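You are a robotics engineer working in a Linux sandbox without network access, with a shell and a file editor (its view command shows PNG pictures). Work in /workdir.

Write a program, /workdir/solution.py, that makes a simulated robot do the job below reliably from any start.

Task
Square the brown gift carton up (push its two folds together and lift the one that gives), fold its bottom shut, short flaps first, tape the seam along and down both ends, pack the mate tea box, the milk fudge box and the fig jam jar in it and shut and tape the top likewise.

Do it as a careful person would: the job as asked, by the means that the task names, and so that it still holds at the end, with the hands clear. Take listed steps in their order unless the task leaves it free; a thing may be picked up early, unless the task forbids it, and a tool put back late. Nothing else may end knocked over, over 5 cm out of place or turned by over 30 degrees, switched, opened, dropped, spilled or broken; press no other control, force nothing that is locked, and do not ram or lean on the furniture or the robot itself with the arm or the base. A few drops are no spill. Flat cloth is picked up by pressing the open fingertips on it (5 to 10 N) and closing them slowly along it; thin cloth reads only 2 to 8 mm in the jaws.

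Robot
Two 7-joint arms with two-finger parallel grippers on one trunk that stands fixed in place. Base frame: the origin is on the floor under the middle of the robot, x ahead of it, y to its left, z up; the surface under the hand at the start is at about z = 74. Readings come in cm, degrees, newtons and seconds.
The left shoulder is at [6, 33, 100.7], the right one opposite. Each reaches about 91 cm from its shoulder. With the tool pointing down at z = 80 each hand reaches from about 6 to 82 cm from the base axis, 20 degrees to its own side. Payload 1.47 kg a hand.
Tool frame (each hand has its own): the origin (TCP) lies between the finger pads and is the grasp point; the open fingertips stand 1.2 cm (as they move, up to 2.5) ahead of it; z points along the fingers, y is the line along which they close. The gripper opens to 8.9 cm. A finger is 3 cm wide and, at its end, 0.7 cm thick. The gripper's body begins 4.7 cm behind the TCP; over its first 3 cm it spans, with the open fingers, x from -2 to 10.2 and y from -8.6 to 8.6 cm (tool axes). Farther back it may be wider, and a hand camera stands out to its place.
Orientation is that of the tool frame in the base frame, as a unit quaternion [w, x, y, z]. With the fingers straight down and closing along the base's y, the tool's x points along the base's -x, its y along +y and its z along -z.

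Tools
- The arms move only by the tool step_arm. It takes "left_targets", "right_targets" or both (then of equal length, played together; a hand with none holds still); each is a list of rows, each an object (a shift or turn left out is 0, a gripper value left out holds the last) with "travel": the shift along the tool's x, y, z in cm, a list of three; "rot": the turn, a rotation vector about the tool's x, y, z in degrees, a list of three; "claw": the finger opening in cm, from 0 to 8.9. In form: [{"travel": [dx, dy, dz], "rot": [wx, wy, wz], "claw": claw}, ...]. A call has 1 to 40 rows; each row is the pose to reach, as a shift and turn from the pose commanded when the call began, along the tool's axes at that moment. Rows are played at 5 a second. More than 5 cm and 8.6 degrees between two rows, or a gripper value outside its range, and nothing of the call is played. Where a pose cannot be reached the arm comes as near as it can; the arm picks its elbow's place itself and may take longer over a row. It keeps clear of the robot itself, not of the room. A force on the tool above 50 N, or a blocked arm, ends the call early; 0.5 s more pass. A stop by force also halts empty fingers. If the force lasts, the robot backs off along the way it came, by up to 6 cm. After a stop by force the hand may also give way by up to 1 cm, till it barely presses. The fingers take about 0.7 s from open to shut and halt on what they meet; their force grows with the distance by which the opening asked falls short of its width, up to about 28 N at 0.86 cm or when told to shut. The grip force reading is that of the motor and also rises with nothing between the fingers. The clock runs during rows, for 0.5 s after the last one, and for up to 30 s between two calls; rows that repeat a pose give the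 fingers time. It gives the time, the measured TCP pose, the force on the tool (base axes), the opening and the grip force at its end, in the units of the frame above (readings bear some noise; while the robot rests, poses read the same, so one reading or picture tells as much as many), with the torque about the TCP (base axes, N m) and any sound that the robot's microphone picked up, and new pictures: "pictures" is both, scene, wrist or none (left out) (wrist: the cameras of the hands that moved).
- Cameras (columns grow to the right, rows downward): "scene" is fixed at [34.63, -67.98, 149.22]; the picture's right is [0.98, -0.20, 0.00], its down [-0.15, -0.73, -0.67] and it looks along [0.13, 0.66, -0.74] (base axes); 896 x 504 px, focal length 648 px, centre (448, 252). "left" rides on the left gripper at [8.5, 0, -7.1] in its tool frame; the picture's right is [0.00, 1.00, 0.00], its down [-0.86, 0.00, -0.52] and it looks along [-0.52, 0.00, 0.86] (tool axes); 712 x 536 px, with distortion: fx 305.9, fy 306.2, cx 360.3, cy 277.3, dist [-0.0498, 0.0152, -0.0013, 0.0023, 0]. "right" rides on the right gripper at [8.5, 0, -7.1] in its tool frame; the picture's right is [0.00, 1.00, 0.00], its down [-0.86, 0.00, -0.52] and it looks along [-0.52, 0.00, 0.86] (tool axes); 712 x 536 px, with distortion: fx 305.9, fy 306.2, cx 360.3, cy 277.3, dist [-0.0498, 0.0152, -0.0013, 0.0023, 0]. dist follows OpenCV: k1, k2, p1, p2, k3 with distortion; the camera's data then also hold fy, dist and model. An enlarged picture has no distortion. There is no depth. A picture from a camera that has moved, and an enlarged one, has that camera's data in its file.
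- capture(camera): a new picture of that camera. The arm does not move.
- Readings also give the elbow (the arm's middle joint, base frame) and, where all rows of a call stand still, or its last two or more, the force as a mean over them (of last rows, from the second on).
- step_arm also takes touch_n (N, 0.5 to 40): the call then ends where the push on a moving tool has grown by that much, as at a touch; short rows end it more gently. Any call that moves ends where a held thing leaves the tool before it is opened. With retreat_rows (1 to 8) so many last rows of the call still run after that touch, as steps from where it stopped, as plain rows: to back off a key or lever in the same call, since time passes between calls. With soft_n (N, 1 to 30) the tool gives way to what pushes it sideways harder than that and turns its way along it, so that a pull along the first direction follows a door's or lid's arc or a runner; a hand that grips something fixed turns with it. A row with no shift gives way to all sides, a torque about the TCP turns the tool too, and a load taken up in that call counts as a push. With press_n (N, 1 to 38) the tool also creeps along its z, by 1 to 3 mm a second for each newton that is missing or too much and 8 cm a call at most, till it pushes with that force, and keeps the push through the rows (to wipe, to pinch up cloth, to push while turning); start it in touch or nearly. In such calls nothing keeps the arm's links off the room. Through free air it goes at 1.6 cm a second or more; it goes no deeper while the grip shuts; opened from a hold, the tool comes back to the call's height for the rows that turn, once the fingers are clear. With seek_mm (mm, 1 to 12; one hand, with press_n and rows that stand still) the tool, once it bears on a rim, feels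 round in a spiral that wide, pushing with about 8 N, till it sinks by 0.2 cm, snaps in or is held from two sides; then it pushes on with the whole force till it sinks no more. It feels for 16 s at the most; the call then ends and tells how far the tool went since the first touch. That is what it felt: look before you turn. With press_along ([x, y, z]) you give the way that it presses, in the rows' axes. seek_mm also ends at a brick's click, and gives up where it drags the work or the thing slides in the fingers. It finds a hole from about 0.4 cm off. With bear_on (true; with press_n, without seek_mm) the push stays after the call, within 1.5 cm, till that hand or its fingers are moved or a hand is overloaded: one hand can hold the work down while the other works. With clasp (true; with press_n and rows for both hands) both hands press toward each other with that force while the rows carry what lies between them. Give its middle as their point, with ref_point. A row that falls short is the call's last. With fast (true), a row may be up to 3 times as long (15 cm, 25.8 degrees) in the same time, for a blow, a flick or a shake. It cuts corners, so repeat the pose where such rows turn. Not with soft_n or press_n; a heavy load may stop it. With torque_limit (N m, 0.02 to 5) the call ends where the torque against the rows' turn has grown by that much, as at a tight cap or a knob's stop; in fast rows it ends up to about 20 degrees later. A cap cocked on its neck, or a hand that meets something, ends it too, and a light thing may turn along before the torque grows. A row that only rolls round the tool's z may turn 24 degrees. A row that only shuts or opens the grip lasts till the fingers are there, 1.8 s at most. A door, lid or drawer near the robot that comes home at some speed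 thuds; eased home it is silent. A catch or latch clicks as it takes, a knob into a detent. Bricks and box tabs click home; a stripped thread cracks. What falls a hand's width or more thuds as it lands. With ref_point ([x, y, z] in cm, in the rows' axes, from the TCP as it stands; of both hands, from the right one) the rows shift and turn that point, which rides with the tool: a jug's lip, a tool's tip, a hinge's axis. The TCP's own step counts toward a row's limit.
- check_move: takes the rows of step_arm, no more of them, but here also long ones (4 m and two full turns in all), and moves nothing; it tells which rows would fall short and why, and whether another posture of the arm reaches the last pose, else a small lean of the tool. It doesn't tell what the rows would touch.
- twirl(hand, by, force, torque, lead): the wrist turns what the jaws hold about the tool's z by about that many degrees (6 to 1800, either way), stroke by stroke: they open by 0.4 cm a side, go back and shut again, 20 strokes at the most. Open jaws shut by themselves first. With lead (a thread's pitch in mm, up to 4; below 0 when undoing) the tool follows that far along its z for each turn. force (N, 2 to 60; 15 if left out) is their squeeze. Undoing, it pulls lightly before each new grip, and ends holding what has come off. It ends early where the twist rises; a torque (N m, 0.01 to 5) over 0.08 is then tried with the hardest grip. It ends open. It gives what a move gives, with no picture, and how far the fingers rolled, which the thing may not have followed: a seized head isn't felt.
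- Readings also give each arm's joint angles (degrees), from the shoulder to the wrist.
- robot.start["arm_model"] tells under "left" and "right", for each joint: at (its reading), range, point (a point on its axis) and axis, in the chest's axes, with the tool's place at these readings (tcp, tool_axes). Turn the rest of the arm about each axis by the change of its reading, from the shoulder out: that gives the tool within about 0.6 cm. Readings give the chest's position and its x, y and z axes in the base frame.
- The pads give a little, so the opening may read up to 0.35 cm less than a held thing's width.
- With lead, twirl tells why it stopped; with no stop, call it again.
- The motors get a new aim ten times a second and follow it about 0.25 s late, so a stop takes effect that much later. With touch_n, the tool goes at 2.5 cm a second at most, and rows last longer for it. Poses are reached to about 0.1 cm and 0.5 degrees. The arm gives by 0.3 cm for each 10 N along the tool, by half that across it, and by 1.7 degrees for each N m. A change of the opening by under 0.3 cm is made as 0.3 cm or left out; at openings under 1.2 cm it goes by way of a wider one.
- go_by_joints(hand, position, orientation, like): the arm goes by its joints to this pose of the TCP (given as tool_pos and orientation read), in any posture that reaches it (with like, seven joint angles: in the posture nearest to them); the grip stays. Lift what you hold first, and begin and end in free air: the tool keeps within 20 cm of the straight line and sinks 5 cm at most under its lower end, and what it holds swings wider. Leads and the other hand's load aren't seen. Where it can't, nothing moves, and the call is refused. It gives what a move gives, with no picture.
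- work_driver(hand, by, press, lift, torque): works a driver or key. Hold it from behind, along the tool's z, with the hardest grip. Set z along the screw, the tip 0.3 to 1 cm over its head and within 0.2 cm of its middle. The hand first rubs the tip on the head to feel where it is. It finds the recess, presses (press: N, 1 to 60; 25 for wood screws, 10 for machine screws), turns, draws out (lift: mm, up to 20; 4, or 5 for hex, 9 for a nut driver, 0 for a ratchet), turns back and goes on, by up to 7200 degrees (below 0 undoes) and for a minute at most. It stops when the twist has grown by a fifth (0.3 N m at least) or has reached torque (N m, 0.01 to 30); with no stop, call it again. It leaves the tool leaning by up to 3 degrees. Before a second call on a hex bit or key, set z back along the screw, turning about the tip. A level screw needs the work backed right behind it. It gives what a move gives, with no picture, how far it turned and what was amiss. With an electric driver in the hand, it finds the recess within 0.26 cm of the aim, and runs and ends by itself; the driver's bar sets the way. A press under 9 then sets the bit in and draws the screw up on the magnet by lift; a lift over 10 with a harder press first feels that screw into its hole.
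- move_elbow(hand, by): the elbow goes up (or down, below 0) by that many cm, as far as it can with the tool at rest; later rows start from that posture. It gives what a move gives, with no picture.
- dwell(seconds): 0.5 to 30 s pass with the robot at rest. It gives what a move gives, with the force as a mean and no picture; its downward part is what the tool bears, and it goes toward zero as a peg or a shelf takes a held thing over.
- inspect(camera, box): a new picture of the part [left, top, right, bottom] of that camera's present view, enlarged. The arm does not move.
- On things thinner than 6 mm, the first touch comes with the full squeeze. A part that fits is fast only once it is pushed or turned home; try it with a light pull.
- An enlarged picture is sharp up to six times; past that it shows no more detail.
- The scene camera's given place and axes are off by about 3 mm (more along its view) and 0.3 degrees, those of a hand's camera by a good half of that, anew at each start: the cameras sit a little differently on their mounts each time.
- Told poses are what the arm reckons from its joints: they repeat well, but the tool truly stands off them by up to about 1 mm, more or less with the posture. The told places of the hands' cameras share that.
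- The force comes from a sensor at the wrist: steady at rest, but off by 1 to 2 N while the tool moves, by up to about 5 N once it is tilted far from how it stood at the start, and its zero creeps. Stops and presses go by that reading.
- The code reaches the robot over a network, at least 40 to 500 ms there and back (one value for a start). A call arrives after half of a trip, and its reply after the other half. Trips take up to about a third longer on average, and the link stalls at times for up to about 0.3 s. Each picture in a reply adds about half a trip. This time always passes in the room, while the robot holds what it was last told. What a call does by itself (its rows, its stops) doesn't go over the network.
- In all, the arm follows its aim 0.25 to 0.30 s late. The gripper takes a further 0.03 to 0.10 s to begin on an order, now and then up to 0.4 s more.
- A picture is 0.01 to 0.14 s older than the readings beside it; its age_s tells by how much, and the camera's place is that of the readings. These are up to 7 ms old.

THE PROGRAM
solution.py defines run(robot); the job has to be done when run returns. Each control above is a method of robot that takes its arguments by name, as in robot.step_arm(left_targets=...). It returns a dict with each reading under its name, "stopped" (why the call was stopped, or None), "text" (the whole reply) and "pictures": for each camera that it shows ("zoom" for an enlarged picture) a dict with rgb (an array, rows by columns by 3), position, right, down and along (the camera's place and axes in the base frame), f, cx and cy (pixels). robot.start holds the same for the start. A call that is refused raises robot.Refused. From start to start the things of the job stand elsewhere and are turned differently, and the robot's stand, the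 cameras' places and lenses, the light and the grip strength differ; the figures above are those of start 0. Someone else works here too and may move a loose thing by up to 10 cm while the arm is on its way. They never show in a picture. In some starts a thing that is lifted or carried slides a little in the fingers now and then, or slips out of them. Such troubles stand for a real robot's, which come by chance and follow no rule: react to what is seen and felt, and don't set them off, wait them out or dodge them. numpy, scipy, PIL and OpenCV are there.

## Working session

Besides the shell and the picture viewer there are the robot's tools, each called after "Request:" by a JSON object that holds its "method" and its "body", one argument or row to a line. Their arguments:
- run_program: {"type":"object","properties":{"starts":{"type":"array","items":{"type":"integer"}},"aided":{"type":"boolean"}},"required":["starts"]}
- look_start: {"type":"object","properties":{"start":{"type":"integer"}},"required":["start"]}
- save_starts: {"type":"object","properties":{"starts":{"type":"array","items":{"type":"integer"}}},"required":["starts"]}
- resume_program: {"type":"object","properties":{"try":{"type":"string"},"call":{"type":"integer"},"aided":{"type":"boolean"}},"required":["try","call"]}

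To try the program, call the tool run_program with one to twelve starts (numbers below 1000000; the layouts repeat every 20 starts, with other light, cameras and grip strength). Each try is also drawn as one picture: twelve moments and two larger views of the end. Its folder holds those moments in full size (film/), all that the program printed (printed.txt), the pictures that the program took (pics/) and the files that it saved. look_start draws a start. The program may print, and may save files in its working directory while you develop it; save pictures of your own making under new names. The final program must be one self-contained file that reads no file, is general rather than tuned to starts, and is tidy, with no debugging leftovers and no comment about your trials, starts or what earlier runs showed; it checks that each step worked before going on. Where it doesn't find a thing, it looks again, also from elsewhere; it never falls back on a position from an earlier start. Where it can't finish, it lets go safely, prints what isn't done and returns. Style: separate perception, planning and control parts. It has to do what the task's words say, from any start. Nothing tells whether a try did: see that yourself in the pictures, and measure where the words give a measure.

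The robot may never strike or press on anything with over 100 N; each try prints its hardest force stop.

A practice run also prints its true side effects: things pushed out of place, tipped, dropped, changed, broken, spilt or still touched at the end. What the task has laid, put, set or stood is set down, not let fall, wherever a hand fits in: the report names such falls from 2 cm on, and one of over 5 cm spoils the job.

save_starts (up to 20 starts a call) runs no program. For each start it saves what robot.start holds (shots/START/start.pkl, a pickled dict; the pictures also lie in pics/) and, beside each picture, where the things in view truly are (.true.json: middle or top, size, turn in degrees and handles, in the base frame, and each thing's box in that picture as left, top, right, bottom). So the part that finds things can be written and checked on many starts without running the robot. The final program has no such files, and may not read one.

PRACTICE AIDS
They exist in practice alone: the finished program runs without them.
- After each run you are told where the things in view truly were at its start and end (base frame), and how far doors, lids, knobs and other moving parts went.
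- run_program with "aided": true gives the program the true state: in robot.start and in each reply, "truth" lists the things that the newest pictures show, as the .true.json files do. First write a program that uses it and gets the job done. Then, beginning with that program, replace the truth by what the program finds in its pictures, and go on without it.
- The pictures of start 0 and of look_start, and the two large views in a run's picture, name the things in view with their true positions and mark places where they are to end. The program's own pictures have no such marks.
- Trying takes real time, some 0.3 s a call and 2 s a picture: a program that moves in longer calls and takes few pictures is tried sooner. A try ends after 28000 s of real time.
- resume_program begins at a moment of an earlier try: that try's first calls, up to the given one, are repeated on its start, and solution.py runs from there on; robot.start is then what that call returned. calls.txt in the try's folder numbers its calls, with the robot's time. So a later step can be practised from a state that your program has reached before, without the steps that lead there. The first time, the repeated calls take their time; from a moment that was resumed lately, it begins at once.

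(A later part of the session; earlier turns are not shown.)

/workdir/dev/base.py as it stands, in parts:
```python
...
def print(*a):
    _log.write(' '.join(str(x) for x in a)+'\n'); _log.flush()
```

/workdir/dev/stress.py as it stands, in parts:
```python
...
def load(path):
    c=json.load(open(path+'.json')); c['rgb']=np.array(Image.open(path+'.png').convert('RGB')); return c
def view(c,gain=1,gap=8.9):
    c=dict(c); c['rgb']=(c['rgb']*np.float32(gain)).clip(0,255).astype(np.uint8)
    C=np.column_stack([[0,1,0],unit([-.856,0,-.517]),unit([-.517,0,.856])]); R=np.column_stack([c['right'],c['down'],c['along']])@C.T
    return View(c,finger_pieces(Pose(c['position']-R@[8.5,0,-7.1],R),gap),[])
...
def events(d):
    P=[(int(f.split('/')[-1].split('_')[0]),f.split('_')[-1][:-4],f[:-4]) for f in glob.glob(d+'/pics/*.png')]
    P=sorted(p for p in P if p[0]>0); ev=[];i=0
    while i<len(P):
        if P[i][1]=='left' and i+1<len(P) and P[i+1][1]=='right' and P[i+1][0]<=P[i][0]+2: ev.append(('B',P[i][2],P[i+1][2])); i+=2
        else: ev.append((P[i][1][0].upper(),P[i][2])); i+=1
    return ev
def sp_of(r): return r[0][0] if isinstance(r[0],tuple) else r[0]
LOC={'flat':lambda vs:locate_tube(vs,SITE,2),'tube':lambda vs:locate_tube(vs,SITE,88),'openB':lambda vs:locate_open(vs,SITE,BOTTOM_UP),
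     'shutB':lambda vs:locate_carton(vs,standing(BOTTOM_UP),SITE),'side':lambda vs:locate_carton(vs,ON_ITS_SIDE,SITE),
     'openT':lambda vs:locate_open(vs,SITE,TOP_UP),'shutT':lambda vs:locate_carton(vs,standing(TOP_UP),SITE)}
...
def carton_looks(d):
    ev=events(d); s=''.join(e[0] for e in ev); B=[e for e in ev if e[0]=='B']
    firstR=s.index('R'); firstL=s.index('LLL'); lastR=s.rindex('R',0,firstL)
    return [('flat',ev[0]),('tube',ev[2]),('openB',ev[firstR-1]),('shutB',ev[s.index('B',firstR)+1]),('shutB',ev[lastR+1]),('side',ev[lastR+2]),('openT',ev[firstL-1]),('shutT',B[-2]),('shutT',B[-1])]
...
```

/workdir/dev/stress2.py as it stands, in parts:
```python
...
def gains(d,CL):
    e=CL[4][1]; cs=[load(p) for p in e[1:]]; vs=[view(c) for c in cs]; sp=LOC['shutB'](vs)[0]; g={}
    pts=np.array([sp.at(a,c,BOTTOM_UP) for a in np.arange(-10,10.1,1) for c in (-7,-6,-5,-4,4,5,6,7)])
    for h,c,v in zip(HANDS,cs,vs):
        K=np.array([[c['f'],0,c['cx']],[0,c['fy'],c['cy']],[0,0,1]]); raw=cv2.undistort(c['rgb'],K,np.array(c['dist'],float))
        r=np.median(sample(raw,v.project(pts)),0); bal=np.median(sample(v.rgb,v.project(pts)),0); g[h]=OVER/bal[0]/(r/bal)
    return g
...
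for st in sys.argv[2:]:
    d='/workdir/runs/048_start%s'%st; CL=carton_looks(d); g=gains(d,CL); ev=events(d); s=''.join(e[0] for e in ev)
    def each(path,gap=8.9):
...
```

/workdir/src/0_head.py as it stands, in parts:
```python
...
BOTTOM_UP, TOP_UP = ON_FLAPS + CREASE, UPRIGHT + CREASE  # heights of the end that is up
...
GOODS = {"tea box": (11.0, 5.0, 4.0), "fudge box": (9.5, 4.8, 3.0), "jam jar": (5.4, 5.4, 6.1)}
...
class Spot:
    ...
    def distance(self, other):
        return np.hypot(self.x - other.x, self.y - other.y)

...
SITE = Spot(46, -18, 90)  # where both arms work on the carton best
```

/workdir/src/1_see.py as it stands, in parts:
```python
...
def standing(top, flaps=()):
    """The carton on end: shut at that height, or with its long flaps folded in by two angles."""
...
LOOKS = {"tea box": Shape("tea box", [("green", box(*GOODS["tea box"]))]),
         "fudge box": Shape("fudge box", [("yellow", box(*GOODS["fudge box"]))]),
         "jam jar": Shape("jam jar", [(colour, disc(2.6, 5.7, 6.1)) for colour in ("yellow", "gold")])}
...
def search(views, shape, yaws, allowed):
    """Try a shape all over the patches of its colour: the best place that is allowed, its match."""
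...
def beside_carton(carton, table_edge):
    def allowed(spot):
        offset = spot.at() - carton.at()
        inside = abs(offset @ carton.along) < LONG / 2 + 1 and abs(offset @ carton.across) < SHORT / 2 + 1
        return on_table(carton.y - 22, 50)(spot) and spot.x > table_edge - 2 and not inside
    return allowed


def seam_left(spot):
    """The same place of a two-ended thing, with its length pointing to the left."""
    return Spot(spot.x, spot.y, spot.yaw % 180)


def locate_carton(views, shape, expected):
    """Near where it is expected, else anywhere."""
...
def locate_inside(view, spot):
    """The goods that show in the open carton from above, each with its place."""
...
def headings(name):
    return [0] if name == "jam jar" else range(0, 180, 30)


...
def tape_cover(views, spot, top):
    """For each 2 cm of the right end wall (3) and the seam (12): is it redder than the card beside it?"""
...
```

```bash
cd /workdir; cat > /tmp/reg.py <<'EOF'
import sys; args=sys.argv[1:]; sys.argv=['x','280']
exec(open('/workdir/dev/stress2.py').read())
NEW=View; ns={}; exec(''.join(open(f).read() for f in sorted(glob.glob('/workdir/dev/src_048/[01]*.py'))),ns); OLD=ns['View']
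def both(path,gain=1,gap=8.9):
    global View
    out=[]
    for View in (OLD,NEW): out.append(view(load(path),gain,gap))
    return out
f=lambda c:''.join('#' if x else '.' for x in c)
for st in args:
    d='/workdir/runs/048_start%s'%st; ev=events(d); s=''.join(e[0] for e in ev); CL=carton_looks(d); out=st+' carton'; worst=0
    for k,e in CL:
        a,b=both(e[1]),both(e[2]); r=[LOC[k]([a[i],b[i]]) for i in (0,1)]; out+=' %.2f/%.2f'%(r[0][1],r[1][1]); worst=max(worst,sp_of(r[0]).distance(sp_of(r[1])))
    print(out,'shift %.2f'%worst); L=s.index('LLL'); carton=LOC['openT']([view(load(p)) for p in ev[L-1][1:]])[0]; out='   goods'
    vs=both(ev[L+1][1])
    for name in GOODS:
        r=[search([v],LOOKS[name],headings(name),beside_carton(carton,20)) for v in vs]; out+=' %.2f/%.2f'%(r[0][1],r[1][1])
    out+=' inside %d/%d'%tuple(len(locate_inside(v,carton)) for v in both(ev[s.rindex('L')][1]))
    R=s.index('R'); g=gains(d,CL)
    for gain in (1,g['right']):
        vs=both(ev[R+8][1],gain); sp=seam_left(locate_carton(vs[1:],standing(BOTTOM_UP),SITE)[0]); out+=' tape '+'/'.join(f(tape_cover([v],sp,BOTTOM_UP)[:10]) for v in vs)
    print(out,flush=True)
EOF
export OMP_NUM_THREADS=1 OPENBLAS_NUM_THREADS=1; (python3 /tmp/reg.py 61 62 64 65 68 69 > /tmp/s1.txt 2>&1 & python3 /tmp/reg.py 70 71 72 73 74 75 > /tmp/s2.txt 2>&1; wait); cat /tmp/s1.txt /tmp/s2.txt
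```

```text
61 carton 0.85/0.85 0.72/0.72 0.78/0.78 0.78/0.78 0.78/0.78 0.75/0.75 0.78/0.78 0.83/0.83 0.81/0.81 shift 0.02
   goods 0.87/0.87 0.86/0.86 0.79/0.79 inside 3/3 tape ##########/########## tape ##########/##########
62 carton 0.82/0.82 0.77/0.77 0.80/0.80 0.77/0.77 0.78/0.77 0.76/0.76 0.77/0.76 0.84/0.84 0.82/0.82 shift 0.03
   goods 0.84/0.84 0.86/0.86 0.89/0.89 inside 3/3 tape ##########/########## tape ##########/##########
64 carton 0.84/0.84 0.74/0.74 0.80/0.80 0.75/0.75 0.78/0.78 0.77/0.77 0.78/0.78 0.85/0.85 0.85/0.85 shift 0.00
   goods 0.53/0.53 0.74/0.74 0.89/0.89 inside 3/3 tape ##########/########## tape ##########/##########
65 carton 0.86/0.86 0.68/0.68 0.78/0.78 0.77/0.76 0.80/0.80 0.77/0.77 0.80/0.80 0.85/0.85 0.83/0.83 shift 0.02
   goods 0.86/0.86 0.87/0.87 0.90/0.90 inside 3/3 tape ##########/########## tape ##########/##########
68 carton 0.84/0.84 0.73/0.73 0.75/0.75 0.75/0.75 0.80/0.79 0.76/0.75 0.79/0.78 0.83/0.83 0.82/0.82 shift 0.04
   goods 0.86/0.86 0.78/0.78 0.87/0.87 inside 3/3 tape ##########/########## tape #########./#########.
69 carton 0.84/0.84 0.78/0.78 0.80/0.80 0.72/0.72 0.75/0.75 0.79/0.79 0.75/0.75 0.84/0.84 0.84/0.84 shift 0.01
   goods 0.79/0.79 0.86/0.86 0.80/0.80 inside 3/3 tape ##########/########## tape ##########/##########
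70 carton 0.81/0.81 0.79/0.79 0.80/0.80 0.75/0.75 0.69/0.69 0.77/0.77 0.69/0.69 0.82/0.82 0.83/0.83 shift 0.01
   goods 0.79/0.79 0.87/0.87 0.81/0.81 inside 3/3 tape ##########/########## tape ##########/########.#
71 carton 0.84/0.84 0.76/0.76 0.77/0.77 0.75/0.75 0.80/0.80 0.79/0.79 0.81/0.81 0.87/0.87 0.86/0.86 shift 0.00
   goods 0.84/0.84 0.87/0.87 0.89/0.89 inside 3/3 tape ##########/########## tape ##########/##########
72 carton 0.83/0.83 0.74/0.74 0.81/0.81 0.78/0.78 0.80/0.80 0.71/0.71 0.81/0.81 0.83/0.83 0.83/0.83 shift 0.01
   goods 0.85/0.85 0.86/0.86 0.90/0.90 inside 3/3 tape ##########/########## tape ##########/##########
73 carton 0.85/0.85 0.72/0.72 0.77/0.75 0.76/0.76 0.71/0.71 0.78/0.77 0.70/0.70 0.82/0.82 0.83/0.83 shift 0.02
   goods 0.76/0.76 0.79/0.79 0.66/0.66 inside 3/3 tape ##########/########## tape ##########/##########
74 carton 0.73/0.83 0.57/0.65 0.75/0.75 0.56/0.65 0.74/0.78 0.64/0.74 0.81/0.80 0.82/0.84 0.61/0.80 shift 0.12
   goods 0.86/0.86 0.67/0.67 0.75/0.75 inside 3/3 tape ##########/########## tape ##########/##########
75 carton 0.85/0.85 0.78/0.78 0.75/0.75 0.77/0.77 0.80/0.80 0.77/0.77 0.80/0.80 0.84/0.84 0.83/0.83 shift 0.00
   goods 0.86/0.86 0.85/0.85 0.81/0.85 inside 3/3 tape ##########/########## tape ##########/##########
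```

```bash
cd /workdir; python3 mkfinal.py; diff solution.py dev/final_048.py; md5sum solution.py; cp solution.py dev/final_049.py; cp -r src dev/src_049; python3 -c "import ast;ast.parse(open('/workdir/solution.py').read())"
```

```text
unused ['_', '__init__']
undefined []
1777 lines; longest 110 over 110: 0
159,163c159
<         colours = rgb / self._table_grey(rgb)
<         red, green, blue = colours.transpose(2, 0, 1)
<         overexposed = rgb[..., 0] > 248  # red is cut off first, which would turn warm colours greenish
<         red[overexposed] = np.maximum(red, blue + 1.45 * (green - blue))[overexposed]
<         self._set_colours(colours)
---
>         self._balance(rgb, self._table_grey(rgb))
165,166c161,162
<     def _set_colours(self, rgb):
<         self.rgb = rgb
---
>     def _balance(self, rgb, grey):
>         self.rgb = rgb / grey
175c171
<         part._set_colours(self.rgb / np.median(self.rgb[part.clear], 0))
---
>         part._balance(self.rgb, np.median(self.rgb[part.clear], 0))
c4370e6d108fee8c1a35003f3af5eac9  solution.py
```

Request:
{"method": "run_program", "body": {
  "starts": [76,77,78,79,80,81,82,83,84,85,86,87],
  "aided": false
}}

```text
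start 76: the program ran to its end; ended at 1628 s after 889 calls; force stops 0; side effects: none; picture: runs/049_start76/film.png
truly, at the start (base frame, cm): brown gift carton middle [37.8, -17.7, 74.2], turned -89.0 degrees; mate tea box middle [33.9, 18.9, 76.0], turned -176.0 degrees; brown gift carton inside top [33.3, -17.8, 82.8], turned -89.0 degrees; milk fudge box middle [49.1, 13.5, 75.5], turned 172.0 degrees; fig jam jar middle [39.3, 6.2, 77.0], turned 6.0 degrees; brown gift carton back wall middle [38.2, -34.7, 75.2], turned to 178.0 degrees (shut 90.0, open 0.0); brown gift carton back bottom flap middle [28.8, -34.9, 75.2], turned to 0.0 degrees (shut 90.0, open 0.0); brown gift carton back top flap middle [47.6, -34.4, 75.2], turned to 0.0 degrees (shut 90.0, open 0.0); brown gift carton left wall middle [37.7, -14.2, 74.9], turned to 2.0 degrees (shut 90.0, open 0.0); brown gift carton right wall middle [38.3, -38.2, 74.5], turned to 2.0 degrees (shut 90.0, open 0.0); brown gift carton front bottom flap middle [28.4, -17.9, 74.2], turned to 0.0 degrees (shut 90.0, open 0.0); brown gift carton front top flap middle [47.2, -17.5, 74.2], turned to 0.0 degrees (shut 90.0, open 0.0); brown gift carton left bottom flap middle [28.7, -14.4, 74.9], turned to 0.0 degrees (shut 90.0, open 0.0); brown gift carton right bottom flap middle [29.3, -38.4, 74.5], turned to -0.0 degrees (shut 90.0, open 0.0); brown gift carton left top flap middle [46.7, -14.0, 74.9], turned to 0.0 degrees (shut 90.0, open 0.0); brown gift carton right top flap middle [47.3, -38.0, 74.5], turned to -0.0 degrees (shut 90.0, open 0.0)
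truly, at the end (base frame, cm): brown gift carton middle [54.8, -19.5, 79.2], turned -92.0 degrees; brown gift carton left top flap middle [46.6, -11.7, 83.9], turned to 90.0 degrees (shut 90.0, open 0.0); brown gift carton right top flap middle [45.7, -27.4, 83.9], turned to 90.0 degrees (shut 90.0, open 0.0); brown gift carton left wall middle [46.5, -7.3, 79.2], turned to 87.9 degrees (shut 90.0, open 0.0); brown gift carton right wall middle [45.7, -31.7, 79.2], turned to 87.9 degrees (shut 90.0, open 0.0); brown gift carton back top flap middle [41.8, -19.7, 84.3], turned to 90.3 degrees (shut 90.0, open 0.0); red tape gun middle [42.4, -58.5, 76.9], turned 11.0 degrees; brown gift carton front top flap middle [50.5, -19.4, 84.3], turned to 90.3 degrees (shut 90.0, open 0.0)
truly, parts that move: brown gift carton back wall turns from 90 (shut) to 0 (open) degrees: 178 at the start, 48.1 to 178 on the way, 92.1 at the end; brown gift carton back bottom flap turns from 90 (shut) to 0 (open) degrees: 0 at the start, -0.3 to 90.3 on the way, 90 at the end; brown gift carton back top flap turns from 90 (shut) to 0 (open) degrees: 0 at the start, -0.3 to 90.3 on the way, 90.3 at the end; brown gift carton left wall turns from 90 (shut) to 0 (open) degrees: 2 at the start, 2 to 131.9 on the way, 87.9 at the end; brown gift carton right wall turns from 90 (shut) to 0 (open) degrees: 2 at the start, 2 to 131.9 on the way, 87.9 at the end; brown gift carton front bottom flap turns from 90 (shut) to 0 (open) degrees: 0 at the start, 0 to 90.3 on the way, 90 at the end; brown gift carton front top flap turns from 90 (shut) to 0 (open) degrees: 0 at the start, -1 to 90.3 on the way, 90.3 at the end; brown gift carton left bottom flap turns from 90 (shut) to 0 (open) degrees: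 0 at the start, 0 to 115 on the way, 89.7 at the end
Trying to turn it round and tape the top's other half: the tape gun has slipped from the hand
The job is done.

start 77: the program ran to its end; ended at 1533 s after 840 calls; force stops 0; side effects: none; picture: runs/049_start77/film.png
truly, at the start (base frame, cm): brown gift carton middle [44.8, -14.8, 74.2], turned -86.0 degrees; mate tea box middle [35.4, 15.7, 76.0], turned 104.0 degrees; brown gift carton inside top [40.3, -15.1, 82.8], turned -86.0 degrees; milk fudge box middle [61.4, 15.6, 75.5], turned 8.0 degrees; fig jam jar middle [48.7, 6.6, 77.0], turned -147.0 degrees; brown gift carton left wall middle [44.5, -11.3, 74.9], turned to 2.0 degrees (shut 90.0, open 0.0); brown gift carton front bottom flap middle [35.4, -15.5, 74.2], turned to 0.0 degrees (shut 90.0, open 0.0); brown gift carton left bottom flap middle [35.5, -11.9, 74.9], turned to 0.0 degrees (shut 90.0, open 0.0); brown gift carton back wall middle [46.0, -31.7, 75.2], turned to 178.0 degrees (shut 90.0, open 0.0); brown gift carton back bottom flap middle [36.7, -32.4, 75.2], turned to 0.0 degrees (shut 90.0, open 0.0); brown gift carton left top flap middle [53.5, -10.6, 74.9], turned to 0.0 degrees (shut 90.0, open 0.0); brown gift carton front top flap middle [54.1, -14.1, 74.2], turned to 0.0 degrees (shut 90.0, open 0.0); brown gift carton back top flap middle [55.4, -31.0, 75.2], turned to 0.0 degrees (shut 90.0, open 0.0); leaflet middle [78.4, -21.6, 87.3], turned -93.0 degrees; red tape gun middle [47.9, -53.6, 76.9], turned 10.0 degrees
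truly, at the end (base frame, cm): brown gift carton middle [54.7, -17.5, 79.2], turned -91.0 degrees; brown gift carton right top flap middle [45.9, -25.4, 83.9], turned to 90.0 degrees (shut 90.0, open 0.0); brown gift carton left top flap middle [46.2, -9.7, 83.9], turned to 90.0 degrees (shut 90.0, open 0.0); brown gift carton right wall middle [45.9, -29.8, 79.2], turned to 89.0 degrees (shut 90.0, open 0.0); brown gift carton left wall middle [46.1, -5.4, 79.2], turned to 89.0 degrees (shut 90.0, open 0.0); brown gift carton back top flap middle [41.7, -17.7, 84.3], turned to 90.3 degrees (shut 90.0, open 0.0); red tape gun middle [47.5, -54.2, 76.9], turned 12.0 degrees; brown gift carton front top flap middle [50.4, -17.5, 84.3], turned to 90.3 degrees (shut 90.0, open 0.0)
truly, parts that move: brown gift carton left wall turns from 90 (shut) to 0 (open) degrees: 2 at the start, 2 to 132.2 on the way, 89 at the end; brown gift carton front bottom flap turns from 90 (shut) to 0 (open) degrees: 0 at the start, 0 to 90.3 on the way, 90 at the end; brown gift carton left bottom flap turns from 90 (shut) to 0 (open) degrees: 0 at the start, 0 to 117.9 on the way, 89.7 at the end; brown gift carton back wall turns from 90 (shut) to 0 (open) degrees: 178 at the start, 47.8 to 178 on the way, 91 at the end; brown gift carton back bottom flap turns from 90 (shut) to 0 (open) degrees: 0 at the start, -0.3 to 90.3 on the way, 90 at the end; brown gift carton left top flap turns from 90 (shut) to 0 (open) degrees: 0 at the start, 0 to 115.4 on the way, 90 at the end; brown gift carton front top flap turns from 90 (shut) to 0 (open) degrees: 0 at the start, -1.2 to 90.3 on the way, 90.3 at the end; brown gift carton back top flap turns from 90 (shut) to 0 (open) degrees: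 0 at the start, -0.2 to 90.3 on the way, 90.3 at the end
The job is done.

start 78: the program ran to its end; ended at 1632 s after 865 calls; force stops 0; side effects: none; picture: runs/049_start78/film.png
truly, at the start (base frame, cm): brown gift carton middle [45.2, -11.4, 74.2], turned -88.0 degrees; mate tea box middle [41.8, 12.4, 76.0], turned -98.0 degrees; brown gift carton inside top [40.8, -11.6, 82.8], turned -88.0 degrees; milk fudge box middle [52.7, 16.4, 75.5], turned 145.0 degrees; fig jam jar middle [28.4, 14.7, 77.0], turned 78.0 degrees; brown gift carton back wall middle [45.9, -28.4, 75.2], turned to 178.0 degrees (shut 90.0, open 0.0); brown gift carton back bottom flap middle [36.5, -28.8, 75.2], turned to 0.0 degrees (shut 90.0, open 0.0); brown gift carton left wall middle [45.1, -7.9, 74.9], turned to 2.0 degrees (shut 90.0, open 0.0); brown gift carton front bottom flap middle [35.8, -11.8, 74.2], turned to 0.0 degrees (shut 90.0, open 0.0); brown gift carton left bottom flap middle [36.1, -8.3, 74.9], turned to 0.0 degrees (shut 90.0, open 0.0); brown gift carton left top flap middle [54.1, -7.5, 74.9], turned to 0.0 degrees (shut 90.0, open 0.0); brown gift carton right wall middle [46.1, -31.9, 74.5], turned to 2.0 degrees (shut 90.0, open 0.0); brown gift carton right bottom flap middle [37.1, -32.3, 74.5], turned to -0.0 degrees (shut 90.0, open 0.0); brown gift carton back top flap middle [55.3, -28.0, 75.2], turned to 0.0 degrees (shut 90.0, open 0.0); brown gift carton front top flap middle [54.6, -11.0, 74.2], turned to 0.0 degrees (shut 90.0, open 0.0); brown gift carton right top flap middle [55.0, -31.5, 74.5], turned to -0.0 degrees (shut 90.0, open 0.0)
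truly, at the end (base frame, cm): brown gift carton middle [54.5, -20.1, 79.2], turned -91.0 degrees; brown gift carton left top flap middle [46.1, -12.3, 83.9], turned to 90.0 degrees (shut 90.0, open 0.0); brown gift carton right top flap middle [45.5, -28.0, 83.9], turned to 90.0 degrees (shut 90.0, open 0.0); brown gift carton right wall middle [45.6, -32.4, 79.2], turned to 88.0 degrees (shut 90.0, open 0.0); brown gift carton left wall middle [46.1, -8.0, 79.2], turned to 88.0 degrees (shut 90.0, open 0.0); brown gift carton back top flap middle [41.5, -20.4, 84.3], turned to 90.3 degrees (shut 90.0, open 0.0); red tape gun middle [43.2, -58.8, 76.9], turned 13.0 degrees; brown gift carton front top flap middle [50.2, -20.0, 84.3], turned to 90.3 degrees (shut 90.0, open 0.0)
truly, parts that move: brown gift carton back wall turns from 90 (shut) to 0 (open) degrees: 178 at the start, 47.7 to 178 on the way, 92 at the end; brown gift carton back bottom flap turns from 90 (shut) to 0 (open) degrees: 0 at the start, -0.3 to 90.3 on the way, 90 at the end; brown gift carton left wall turns from 90 (shut) to 0 (open) degrees: 2 at the start, 2 to 132.3 on the way, 88 at the end; brown gift carton front bottom flap turns from 90 (shut) to 0 (open) degrees: 0 at the start, 0 to 90.3 on the way, 90 at the end; brown gift carton left bottom flap turns from 90 (shut) to 0 (open) degrees: 0 at the start, 0 to 116 on the way, 89.7 at the end; brown gift carton left top flap turns from 90 (shut) to 0 (open) degrees: 0 at the start, 0 to 117.4 on the way, 90 at the end; brown gift carton right wall turns from 90 (shut) to 0 (open) degrees: 2 at the start, 2 to 132.3 on the way, 88 at the end; brown gift carton right bottom flap turns from 90 (shut) to 0 (open) degrees: -0 at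 the start, -0 to 117.6 on the way, 89.7 at the end
Trying to pack the fudge box: the fingers came down on the fudge box
Trying to turn it round and tape the top's other half: a move was stopped: stopped in row 6 (right hand): the held thing left the tool; the commanded pose is now the measured one
The job is done.

start 79: the program ran to its end; ended at 1780 s after 959 calls; force stops 0; side effects: none; picture: runs/049_start79/film.png
truly, at the start (base frame, cm): brown gift carton middle [37.7, -7.0, 74.2], turned -62.0 degrees; mate tea box middle [32.7, 18.9, 76.0], turned -116.0 degrees; brown gift carton inside top [33.7, -9.1, 82.8], turned -62.0 degrees; milk fudge box middle [55.8, 27.6, 75.5], turned 120.0 degrees; fig jam jar middle [35.0, 30.3, 77.0], turned 148.0 degrees; brown gift carton left wall middle [36.0, -3.9, 74.9], turned to 2.0 degrees (shut 90.0, open 0.0); brown gift carton left bottom flap middle [28.1, -8.1, 74.9], turned to 0.0 degrees (shut 90.0, open 0.0); brown gift carton left top flap middle [44.0, 0.3, 74.9], turned to 0.0 degrees (shut 90.0, open 0.0); brown gift carton front bottom flap middle [29.4, -11.4, 74.2], turned to 0.0 degrees (shut 90.0, open 0.0); brown gift carton front top flap middle [46.0, -2.6, 74.2], turned to 0.0 degrees (shut 90.0, open 0.0); brown gift carton back wall middle [45.6, -22.0, 75.2], turned to 178.0 degrees (shut 90.0, open 0.0); brown gift carton back bottom flap middle [37.3, -26.4, 75.2], turned to 0.0 degrees (shut 90.0, open 0.0); brown gift carton back top flap middle [53.9, -17.6, 75.2], turned to 0.0 degrees (shut 90.0, open 0.0); brown gift carton right wall middle [47.3, -25.1, 74.5], turned to 2.0 degrees (shut 90.0, open 0.0); brown gift carton right bottom flap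 middle [39.3, -29.3, 74.5], turned to -0.0 degrees (shut 90.0, open 0.0); brown gift carton right top flap middle [55.2, -20.9, 74.5], turned to -0.0 degrees (shut 90.0, open 0.0)
truly, at the end (base frame, cm): brown gift carton middle [54.3, -14.9, 79.2], turned -91.0 degrees; brown gift carton left top flap middle [45.8, -7.1, 83.9], turned to 90.0 degrees (shut 90.0, open 0.0); brown gift carton right top flap middle [45.4, -22.8, 83.9], turned to 90.0 degrees (shut 90.0, open 0.0); brown gift carton left wall middle [45.8, -2.7, 79.2], turned to 88.9 degrees (shut 90.0, open 0.0); brown gift carton right wall middle [45.4, -27.1, 79.2], turned to 88.9 degrees (shut 90.0, open 0.0); red tape gun middle [44.0, -48.6, 76.9], turned 14.0 degrees; brown gift carton back top flap middle [41.2, -15.0, 84.3], turned to 90.3 degrees (shut 90.0, open 0.0); brown gift carton front top flap middle [50.0, -14.8, 84.3], turned to 90.3 degrees (shut 90.0, open 0.0)
truly, parts that move: brown gift carton left wall turns from 90 (shut) to 0 (open) degrees: 2 at the start, 2 to 132 on the way, 88.9 at the end; brown gift carton left bottom flap turns from 90 (shut) to 0 (open) degrees: 0 at the start, 0 to 115.6 on the way, 89.7 at the end; brown gift carton left top flap turns from 90 (shut) to 0 (open) degrees: 0 at the start, 0 to 116 on the way, 90 at the end; brown gift carton front bottom flap turns from 90 (shut) to 0 (open) degrees: 0 at the start, 0 to 90.3 on the way, 90 at the end; brown gift carton front top flap turns from 90 (shut) to 0 (open) degrees: 0 at the start, -1.2 to 90.3 on the way, 90.3 at the end; brown gift carton back wall turns from 90 (shut) to 0 (open) degrees: 178 at the start, 48 to 178 on the way, 91.1 at the end; brown gift carton back bottom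 flap turns from 90 (shut) to 0 (open) degrees: 0 at the start, -0.6 to 90.3 on the way, 90 at the end; brown gift carton back top flap turns from 90 (shut) to 0 (open) degrees: 0 at the start, -0.7 to 90.3 on the way, 90.3 at the end
Trying to shut the bottom and tape one half: the tape gun has slipped from the hand
Trying to pack the jam jar: a move was stopped: stopped in row 4 (left hand): the held thing left the tool; the commanded pose is now the measured one
Trying to turn it round and tape the top's other half: the roller does not run freely
The job is done.

start 80: the program ran to its end; ended at 1523 s after 839 calls; force stops 0; side effects: none; picture: runs/049_start80/film.png
truly, at the start (base frame, cm): brown gift carton middle [47.9, -6.3, 74.2], turned -110.0 degrees; mate tea box middle [42.2, 16.9, 76.0], turned -154.0 degrees; brown gift carton inside top [43.7, -4.8, 82.8], turned -110.0 degrees; milk fudge box middle [54.4, 27.4, 75.5], turned 64.0 degrees; fig jam jar middle [41.1, 29.4, 77.0], turned -80.0 degrees; brown gift carton back wall middle [42.2, -22.3, 75.2], turned to 178.0 degrees (shut 90.0, open 0.0); brown gift carton left wall middle [49.1, -3.0, 74.9], turned to 2.0 degrees (shut 90.0, open 0.0); brown gift carton front bottom flap middle [39.1, -3.1, 74.2], turned to 0.0 degrees (shut 90.0, open 0.0); brown gift carton back bottom flap middle [33.4, -19.1, 75.2], turned to 0.0 degrees (shut 90.0, open 0.0); brown gift carton left bottom flap middle [40.7, 0.1, 74.9], turned to 0.0 degrees (shut 90.0, open 0.0); brown gift carton front top flap middle [56.8, -9.4, 74.2], turned to 0.0 degrees (shut 90.0, open 0.0); brown gift carton back top flap middle [51.0, -25.4, 75.2], turned to 0.0 degrees (shut 90.0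, open 0.0); brown gift carton left top flap middle [57.6, -6.0, 74.9], turned to 0.0 degrees (shut 90.0, open 0.0); brown gift carton right wall middle [41.0, -25.6, 74.5], turned to 2.0 degrees (shut 90.0, open 0.0); brown gift carton right bottom flap middle [32.6, -22.5, 74.5], turned to -0.0 degrees (shut 90.0, open 0.0); brown gift carton right top flap middle [49.5, -28.6, 74.5], turned to -0.0 degrees (shut 90.0, open 0.0)
truly, at the end (base frame, cm): brown gift carton middle [54.5, -14.9, 79.2], turned -91.0 degrees; brown gift carton right top flap middle [45.5, -22.8, 83.9], turned to 90.0 degrees (shut 90.0, open 0.0); brown gift carton left top flap middle [46.1, -7.1, 83.9], turned to 90.0 degrees (shut 90.0, open 0.0); brown gift carton right wall middle [45.5, -27.1, 79.2], turned to 88.0 degrees (shut 90.0, open 0.0); brown gift carton left wall middle [46.1, -2.8, 79.2], turned to 88.0 degrees (shut 90.0, open 0.0); red tape gun middle [48.6, -49.3, 76.9], turned 12.0 degrees; brown gift carton back top flap middle [41.5, -15.2, 84.3], turned to 90.3 degrees (shut 90.0, open 0.0); brown gift carton front top flap middle [50.2, -14.8, 84.3], turned to 90.3 degrees (shut 90.0, open 0.0)
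truly, parts that move: brown gift carton back wall turns from 90 (shut) to 0 (open) degrees: 178 at the start, 48.4 to 178 on the way, 92 at the end; brown gift carton left wall turns from 90 (shut) to 0 (open) degrees: 2 at the start, 2 to 131.6 on the way, 88 at the end; brown gift carton front bottom flap turns from 90 (shut) to 0 (open) degrees: 0 at the start, 0 to 90.3 on the way, 90 at the end; brown gift carton back bottom flap turns from 90 (shut) to 0 (open) degrees: 0 at the start, -1 to 90.3 on the way, 90 at the end; brown gift carton left bottom flap turns from 90 (shut) to 0 (open) degrees: 0 at the start, 0 to 113.3 on the way, 89.7 at the end; brown gift carton front top flap turns from 90 (shut) to 0 (open) degrees: 0 at the start, -1.6 to 90.3 on the way, 90.3 at the end; brown gift carton back top flap turns from 90 (shut) to 0 (open) degrees: 0 at the start, -1.3 to 90.3 on the way, 90.3 at the end; brown gift carton left top flap turns from 90 (shut) to 0 (open) degrees: 0 at the start, 0 to 117 on the way, 90 at the end
The job is done.

start 81: the program ran to its end; ended at 1494 s after 840 calls; force stops 0; side effects: none; picture: runs/049_start81/film.png
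truly, at the start (base frame, cm): brown gift carton middle [54.4, -16.8, 74.2], turned -72.0 degrees; mate tea box middle [60.3, 11.2, 76.0], turned 132.0 degrees; brown gift carton inside top [50.1, -18.2, 82.8], turned -72.0 degrees; milk fudge box middle [46.7, 13.6, 75.5], turned -18.0 degrees; fig jam jar middle [70.1, -3.4, 77.0], turned -109.0 degrees; brown gift carton front bottom flap middle [45.4, -19.7, 74.2], turned to 0.0 degrees (shut 90.0, open 0.0); brown gift carton left bottom flap middle [44.7, -16.2, 74.9], turned to 0.0 degrees (shut 90.0, open 0.0); brown gift carton back bottom flap middle [50.6, -35.8, 75.2], turned to 0.0 degrees (shut 90.0, open 0.0); brown gift carton left wall middle [53.3, -13.4, 74.9], turned to 2.0 degrees (shut 90.0, open 0.0); brown gift carton back wall middle [59.6, -33.0, 75.2], turned to 178.0 degrees (shut 90.0, open 0.0); brown gift carton left top flap middle [61.9, -10.7, 74.9], turned to 0.0 degrees (shut 90.0, open 0.0); brown gift carton front top flap middle [63.3, -13.9, 74.2], turned to 0.0 degrees (shut 90.0, open 0.0); brown gift carton back top flap middle [68.5, -30.1, 75.2], turned to 0.0 degrees (shut 90.0, open 0.0)
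truly, at the end (base frame, cm): brown gift carton middle [58.2, -19.3, 79.2], turned -91.0 degrees; brown gift carton right top flap middle [49.3, -27.2, 83.9], turned to 90.0 degrees (shut 90.0, open 0.0); brown gift carton left top flap middle [49.8, -11.4, 83.9], turned to 90.0 degrees (shut 90.0, open 0.0); brown gift carton right wall middle [49.3, -31.5, 79.2], turned to 88.9 degrees (shut 90.0, open 0.0); brown gift carton left wall middle [49.8, -7.1, 79.2], turned to 88.9 degrees (shut 90.0, open 0.0); brown gift carton back top flap middle [45.2, -19.4, 84.3], turned to 90.3 degrees (shut 90.0, open 0.0); brown gift carton front top flap middle [53.9, -19.2, 84.3], turned to 90.3 degrees (shut 90.0, open 0.0)
truly, parts that move: brown gift carton front bottom flap turns from 90 (shut) to 0 (open) degrees: 0 at the start, 0 to 90.3 on the way, 90 at the end; brown gift carton left bottom flap turns from 90 (shut) to 0 (open) degrees: 0 at the start, 0 to 115.1 on the way, 89.7 at the end; brown gift carton back bottom flap turns from 90 (shut) to 0 (open) degrees: 0 at the start, -0.2 to 90.3 on the way, 90 at the end; brown gift carton left wall turns from 90 (shut) to 0 (open) degrees: 2 at the start, 2 to 131.9 on the way, 88.9 at the end; brown gift carton back wall turns from 90 (shut) to 0 (open) degrees: 178 at the start, 48.1 to 178 on the way, 91.1 at the end; brown gift carton left top flap turns from 90 (shut) to 0 (open) degrees: 0 at the start, 0 to 117.3 on the way, 90 at the end; brown gift carton front top flap turns from 90 (shut) to 0 (open) degrees: 0 at the start, -0.7 to 90.3 on the way, 90.3 at the end; brown gift carton back top flap turns from 90 (shut) to 0 (open) degrees: 0 at the start, -0.6 to 90.3 on the way, 90.3 at the end
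The job is done.

start 82: the program ran to its end; ended at 1798 s after 1000 calls; force stops 0; side effects: none; picture: runs/049_start82/film.png
truly, at the start (base frame, cm): brown gift carton middle [38.1, -10.9, 74.2], turned -78.0 degrees; mate tea box middle [42.3, 16.2, 76.0], turned -124.0 degrees; brown gift carton inside top [33.8, -11.8, 82.8], turned -78.0 degrees; milk fudge box middle [53.6, 19.9, 75.5], turned -122.0 degrees; fig jam jar middle [54.3, 3.1, 77.0], turned -73.0 degrees; brown gift carton left wall middle [37.4, -7.4, 74.9], turned to 2.0 degrees (shut 90.0, open 0.0); brown gift carton left bottom flap middle [28.6, -9.3, 74.9], turned to 0.0 degrees (shut 90.0, open 0.0); brown gift carton front bottom flap middle [29.0, -12.8, 74.2], turned to 0.0 degrees (shut 90.0, open 0.0); brown gift carton left top flap middle [46.2, -5.5, 74.9], turned to 0.0 degrees (shut 90.0, open 0.0); brown gift carton back wall middle [41.7, -27.5, 75.2], turned to 178.0 degrees (shut 90.0, open 0.0); brown gift carton front top flap middle [47.3, -8.9, 74.2], turned to 0.0 degrees (shut 90.0, open 0.0); brown gift carton back bottom flap middle [32.5, -29.4, 75.2], turned to 0.0 degrees (shut 90.0, open 0.0); brown gift carton back top flap middle [50.9, -25.5, 75.2], turned to 0.0 degrees (shut 90.0, open 0.0); brown gift carton right wall middle [42.4, -30.9, 74.5], turned to 2.0 degrees (shut 90.0, open 0.0); brown gift carton right bottom flap middle [33.6, -32.8, 74.5], turned to -0.0 degrees (shut 90.0, open 0.0); brown gift carton right top flap middle [51.2, -29.0, 74.5], turned to -0.0 degrees (shut 90.0, open 0.0)
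truly, at the end (base frame, cm): brown gift carton middle [54.8, -20.8, 79.2], turned -91.0 degrees; brown gift carton left top flap middle [46.3, -13.0, 83.9], turned to 90.0 degrees (shut 90.0, open 0.0); brown gift carton right top flap middle [45.9, -28.7, 83.9], turned to 90.0 degrees (shut 90.0, open 0.0); brown gift carton left wall middle [46.3, -8.7, 79.2], turned to 88.8 degrees (shut 90.0, open 0.0); brown gift carton right wall middle [45.9, -33.1, 79.2], turned to 88.8 degrees (shut 90.0, open 0.0); brown gift carton back top flap middle [41.8, -21.0, 84.3], turned to 90.3 degrees (shut 90.0, open 0.0); red tape gun middle [42.8, -59.7, 76.9], turned 12.0 degrees; brown gift carton front top flap middle [50.5, -20.8, 84.3], turned to 90.3 degrees (shut 90.0, open 0.0)
truly, parts that move: brown gift carton left wall turns from 90 (shut) to 0 (open) degrees: 2 at the start, 2 to 132 on the way, 88.8 at the end; brown gift carton left bottom flap turns from 90 (shut) to 0 (open) degrees: 0 at the start, 0 to 116.4 on the way, 89.7 at the end; brown gift carton front bottom flap turns from 90 (shut) to 0 (open) degrees: 0 at the start, 0 to 90.3 on the way, 90 at the end; brown gift carton left top flap turns from 90 (shut) to 0 (open) degrees: 0 at the start, 0 to 116.1 on the way, 90 at the end; brown gift carton back wall turns from 90 (shut) to 0 (open) degrees: 178 at the start, 48 to 178 on the way, 91.2 at the end; brown gift carton front top flap turns from 90 (shut) to 0 (open) degrees: 0 at the start, -0.9 to 90.3 on the way, 90.3 at the end; brown gift carton back bottom flap turns from 90 (shut) to 0 (open) degrees: 0 at the start, -0.4 to 90.3 on the way, 90 at the end; brown gift carton back top flap turns from 90 (shut) to 0 (open) degrees: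 0 at the start, 0 to 90.3 on the way, 90.3 at the end
Trying to shut the top and tape one half: the tape gun has slipped from the hand
Trying to shut the top and tape one half: the roller does not run freely
Trying to turn it round and tape the top's other half: the roller does not run freely
The job is done.

start 83: the program ran to its end; ended at 1855 s after 947 calls; force stops 0; side effects: none; picture: runs/049_start83/film.png
truly, at the start (base frame, cm): brown gift carton middle [41.0, -14.7, 74.2], turned -81.0 degrees; mate tea box middle [34.6, 9.1, 76.0], turned 20.0 degrees; brown gift carton inside top [36.6, -15.4, 82.8], turned -81.0 degrees; milk fudge box middle [56.4, 11.8, 75.5], turned -72.0 degrees; fig jam jar middle [46.5, 11.6, 77.0], turned 8.0 degrees; leaflet middle [72.7, -22.8, 87.3], turned -99.0 degrees; brown gift carton back top flap middle [52.9, -30.1, 75.2], turned to 0.0 degrees (shut 90.0, open 0.0); brown gift carton back wall middle [43.6, -31.5, 75.2], turned to 178.0 degrees (shut 90.0, open 0.0); brown gift carton front top flap middle [50.3, -13.3, 74.2], turned to 0.0 degrees (shut 90.0, open 0.0); brown gift carton back bottom flap middle [34.3, -33.0, 75.2], turned to 0.0 degrees (shut 90.0, open 0.0); brown gift carton left top flap middle [49.3, -9.9, 74.9], turned to 0.0 degrees (shut 90.0, open 0.0); brown gift carton left wall middle [40.5, -11.3, 74.9], turned to 2.0 degrees (shut 90.0, open 0.0); red tape gun middle [42.9, -58.6, 76.9], turned 10.0 degrees; brown gift carton front bottom flap middle [31.7, -16.2, 74.2], turned to 0.0 degrees (shut 90.0, open 0.0); brown gift carton left bottom flap middle [31.6, -12.6, 74.9], turned to 0.0 degrees (shut 90.0, open 0.0)
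truly, at the end (base frame, cm): brown gift carton middle [54.4, -21.0, 79.2], turned -92.0 degrees; brown gift carton right top flap middle [45.3, -28.9, 83.9], turned to 90.0 degrees (shut 90.0, open 0.0); brown gift carton left top flap middle [46.1, -13.2, 83.9], turned to 90.0 degrees (shut 90.0, open 0.0); brown gift carton right wall middle [45.4, -33.2, 79.2], turned to 87.8 degrees (shut 90.0, open 0.0); brown gift carton left wall middle [46.0, -8.9, 79.2], turned to 87.8 degrees (shut 90.0, open 0.0); brown gift carton back top flap middle [41.3, -21.3, 84.3], turned to 90.3 degrees (shut 90.0, open 0.0); red tape gun middle [43.4, -59.1, 76.9], turned 11.0 degrees; brown gift carton front top flap middle [50.1, -20.9, 84.3], turned to 90.3 degrees (shut 90.0, open 0.0)
truly, parts that move: brown gift carton back top flap turns from 90 (shut) to 0 (open) degrees: 0 at the start, -0.2 to 90.3 on the way, 90.3 at the end; brown gift carton back wall turns from 90 (shut) to 0 (open) degrees: 178 at the start, 47.7 to 178 on the way, 92.2 at the end; brown gift carton front top flap turns from 90 (shut) to 0 (open) degrees: 0 at the start, -1.3 to 90.3 on the way, 90.3 at the end; brown gift carton back bottom flap turns from 90 (shut) to 0 (open) degrees: 0 at the start, -0.4 to 90.3 on the way, 90 at the end; brown gift carton left top flap turns from 90 (shut) to 0 (open) degrees: 0 at the start, 0 to 117 on the way, 90 at the end; brown gift carton left wall turns from 90 (shut) to 0 (open) degrees: 2 at the start, 2 to 132.3 on the way, 87.8 at the end; brown gift carton front bottom flap turns from 90 (shut) to 0 (open) degrees: 0 at the start, 0 to 90.3 on the way, 90 at the end; brown gift carton left bottom flap turns from 90 (shut) to 0 (open) degrees: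 0 at the start, 0 to 116.4 on the way, 89.7 at the end
Trying to turn it round and tape the bottom's other half: the tape gun has slipped from the hand
Trying to pack the fudge box: the fingers came down on the fudge box
The job is done.

start 84: the program ran to its end; ended at 1887 s after 1038 calls; force stops 0; side effects: none; picture: runs/049_start84/film.png
truly, at the start (base frame, cm): brown gift carton middle [39.3, -16.2, 74.2], turned -60.0 degrees; mate tea box middle [32.4, 7.2, 76.0], turned 96.0 degrees; brown gift carton inside top [35.4, -18.4, 82.8], turned -60.0 degrees; milk fudge box middle [62.1, 5.2, 75.5], turned -92.0 degrees; fig jam jar middle [55.0, 21.2, 77.0], turned -141.0 degrees; brown gift carton back wall middle [47.8, -30.9, 75.2], turned to 178.0 degrees (shut 90.0, open 0.0); brown gift carton right wall middle [49.6, -33.9, 74.5], turned to 2.0 degrees (shut 90.0, open 0.0); brown gift carton back bottom flap middle [39.7, -35.6, 75.2], turned to 0.0 degrees (shut 90.0, open 0.0); brown gift carton right bottom flap middle [41.8, -38.4, 74.5], turned to -0.0 degrees (shut 90.0, open 0.0); brown gift carton back top flap middle [55.9, -26.1, 75.2], turned to 0.0 degrees (shut 90.0, open 0.0); brown gift carton right top flap middle [57.3, -29.4, 74.5], turned to -0.0 degrees (shut 90.0, open 0.0); red tape gun middle [47.9, -58.6, 76.9], turned 10.0 degrees; leaflet middle [75.9, -24.5, 87.3], turned -76.0 degrees; brown gift carton front bottom flap middle [31.1, -20.9, 74.2], turned to 0.0 degrees (shut 90.0, open 0.0); brown gift carton front top flap middle [47.4, -11.5, 74.2], turned to 0.0 degrees (shut 90.0, open 0.0); brown gift carton left wall middle [37.5, -13.1, 74.9], turned to 2.0 degrees (shut 90.0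, open 0.0)
truly, at the end (base frame, cm): brown gift carton middle [54.6, -21.0, 79.2], turned -92.0 degrees; brown gift carton right top flap middle [45.5, -28.9, 83.9], turned to 90.0 degrees (shut 90.0, open 0.0); brown gift carton left top flap middle [46.3, -13.2, 83.9], turned to 90.0 degrees (shut 90.0, open 0.0); brown gift carton right wall middle [45.6, -33.2, 79.2], turned to 87.8 degrees (shut 90.0, open 0.0); brown gift carton left wall middle [46.2, -8.8, 79.2], turned to 87.8 degrees (shut 90.0, open 0.0); brown gift carton back top flap middle [41.5, -21.2, 84.3], turned to 90.3 degrees (shut 90.0, open 0.0); red tape gun middle [48.3, -59.2, 76.9], turned 11.0 degrees; brown gift carton front top flap middle [50.3, -20.8, 84.3], turned to 90.3 degrees (shut 90.0, open 0.0)
truly, parts that move: brown gift carton back wall turns from 90 (shut) to 0 (open) degrees: 178 at the start, 47.9 to 178 on the way, 92.2 at the end; brown gift carton right wall turns from 90 (shut) to 0 (open) degrees: 2 at the start, 2 to 132.1 on the way, 87.8 at the end; brown gift carton back bottom flap turns from 90 (shut) to 0 (open) degrees: 0 at the start, 0 to 90.3 on the way, 90 at the end; brown gift carton right bottom flap turns from 90 (shut) to 0 (open) degrees: -0 at the start, -0 to 115.9 on the way, 89.7 at the end; brown gift carton back top flap turns from 90 (shut) to 0 (open) degrees: 0 at the start, -0.1 to 90.3 on the way, 90.3 at the end; brown gift carton right top flap turns from 90 (shut) to 0 (open) degrees: -0 at the start, -0 to 112.7 on the way, 90 at the end; brown gift carton front bottom flap turns from 90 (shut) to 0 (open) degrees: 0 at the start, 0 to 90.3 on the way, 90 at the end; brown gift carton front top flap turns from 90 (shut)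 to 0 (open) degrees: 0 at the start, -1.2 to 90.3 on the way, 90.3 at the end
Trying to shut the bottom and tape one half: the tape gun has slipped from the hand
Trying to turn it round and tape the bottom's other half: the tape gun has slipped from the hand
Trying to shut the top and tape one half: the tape gun has slipped from the hand
Trying to turn it round and tape the top's other half: the tape gun has slipped from the hand
The job is done.

start 85: the program ran to its end; ended at 1490 s after 866 calls; force stops 0; side effects: none; picture: runs/049_start85/film.png
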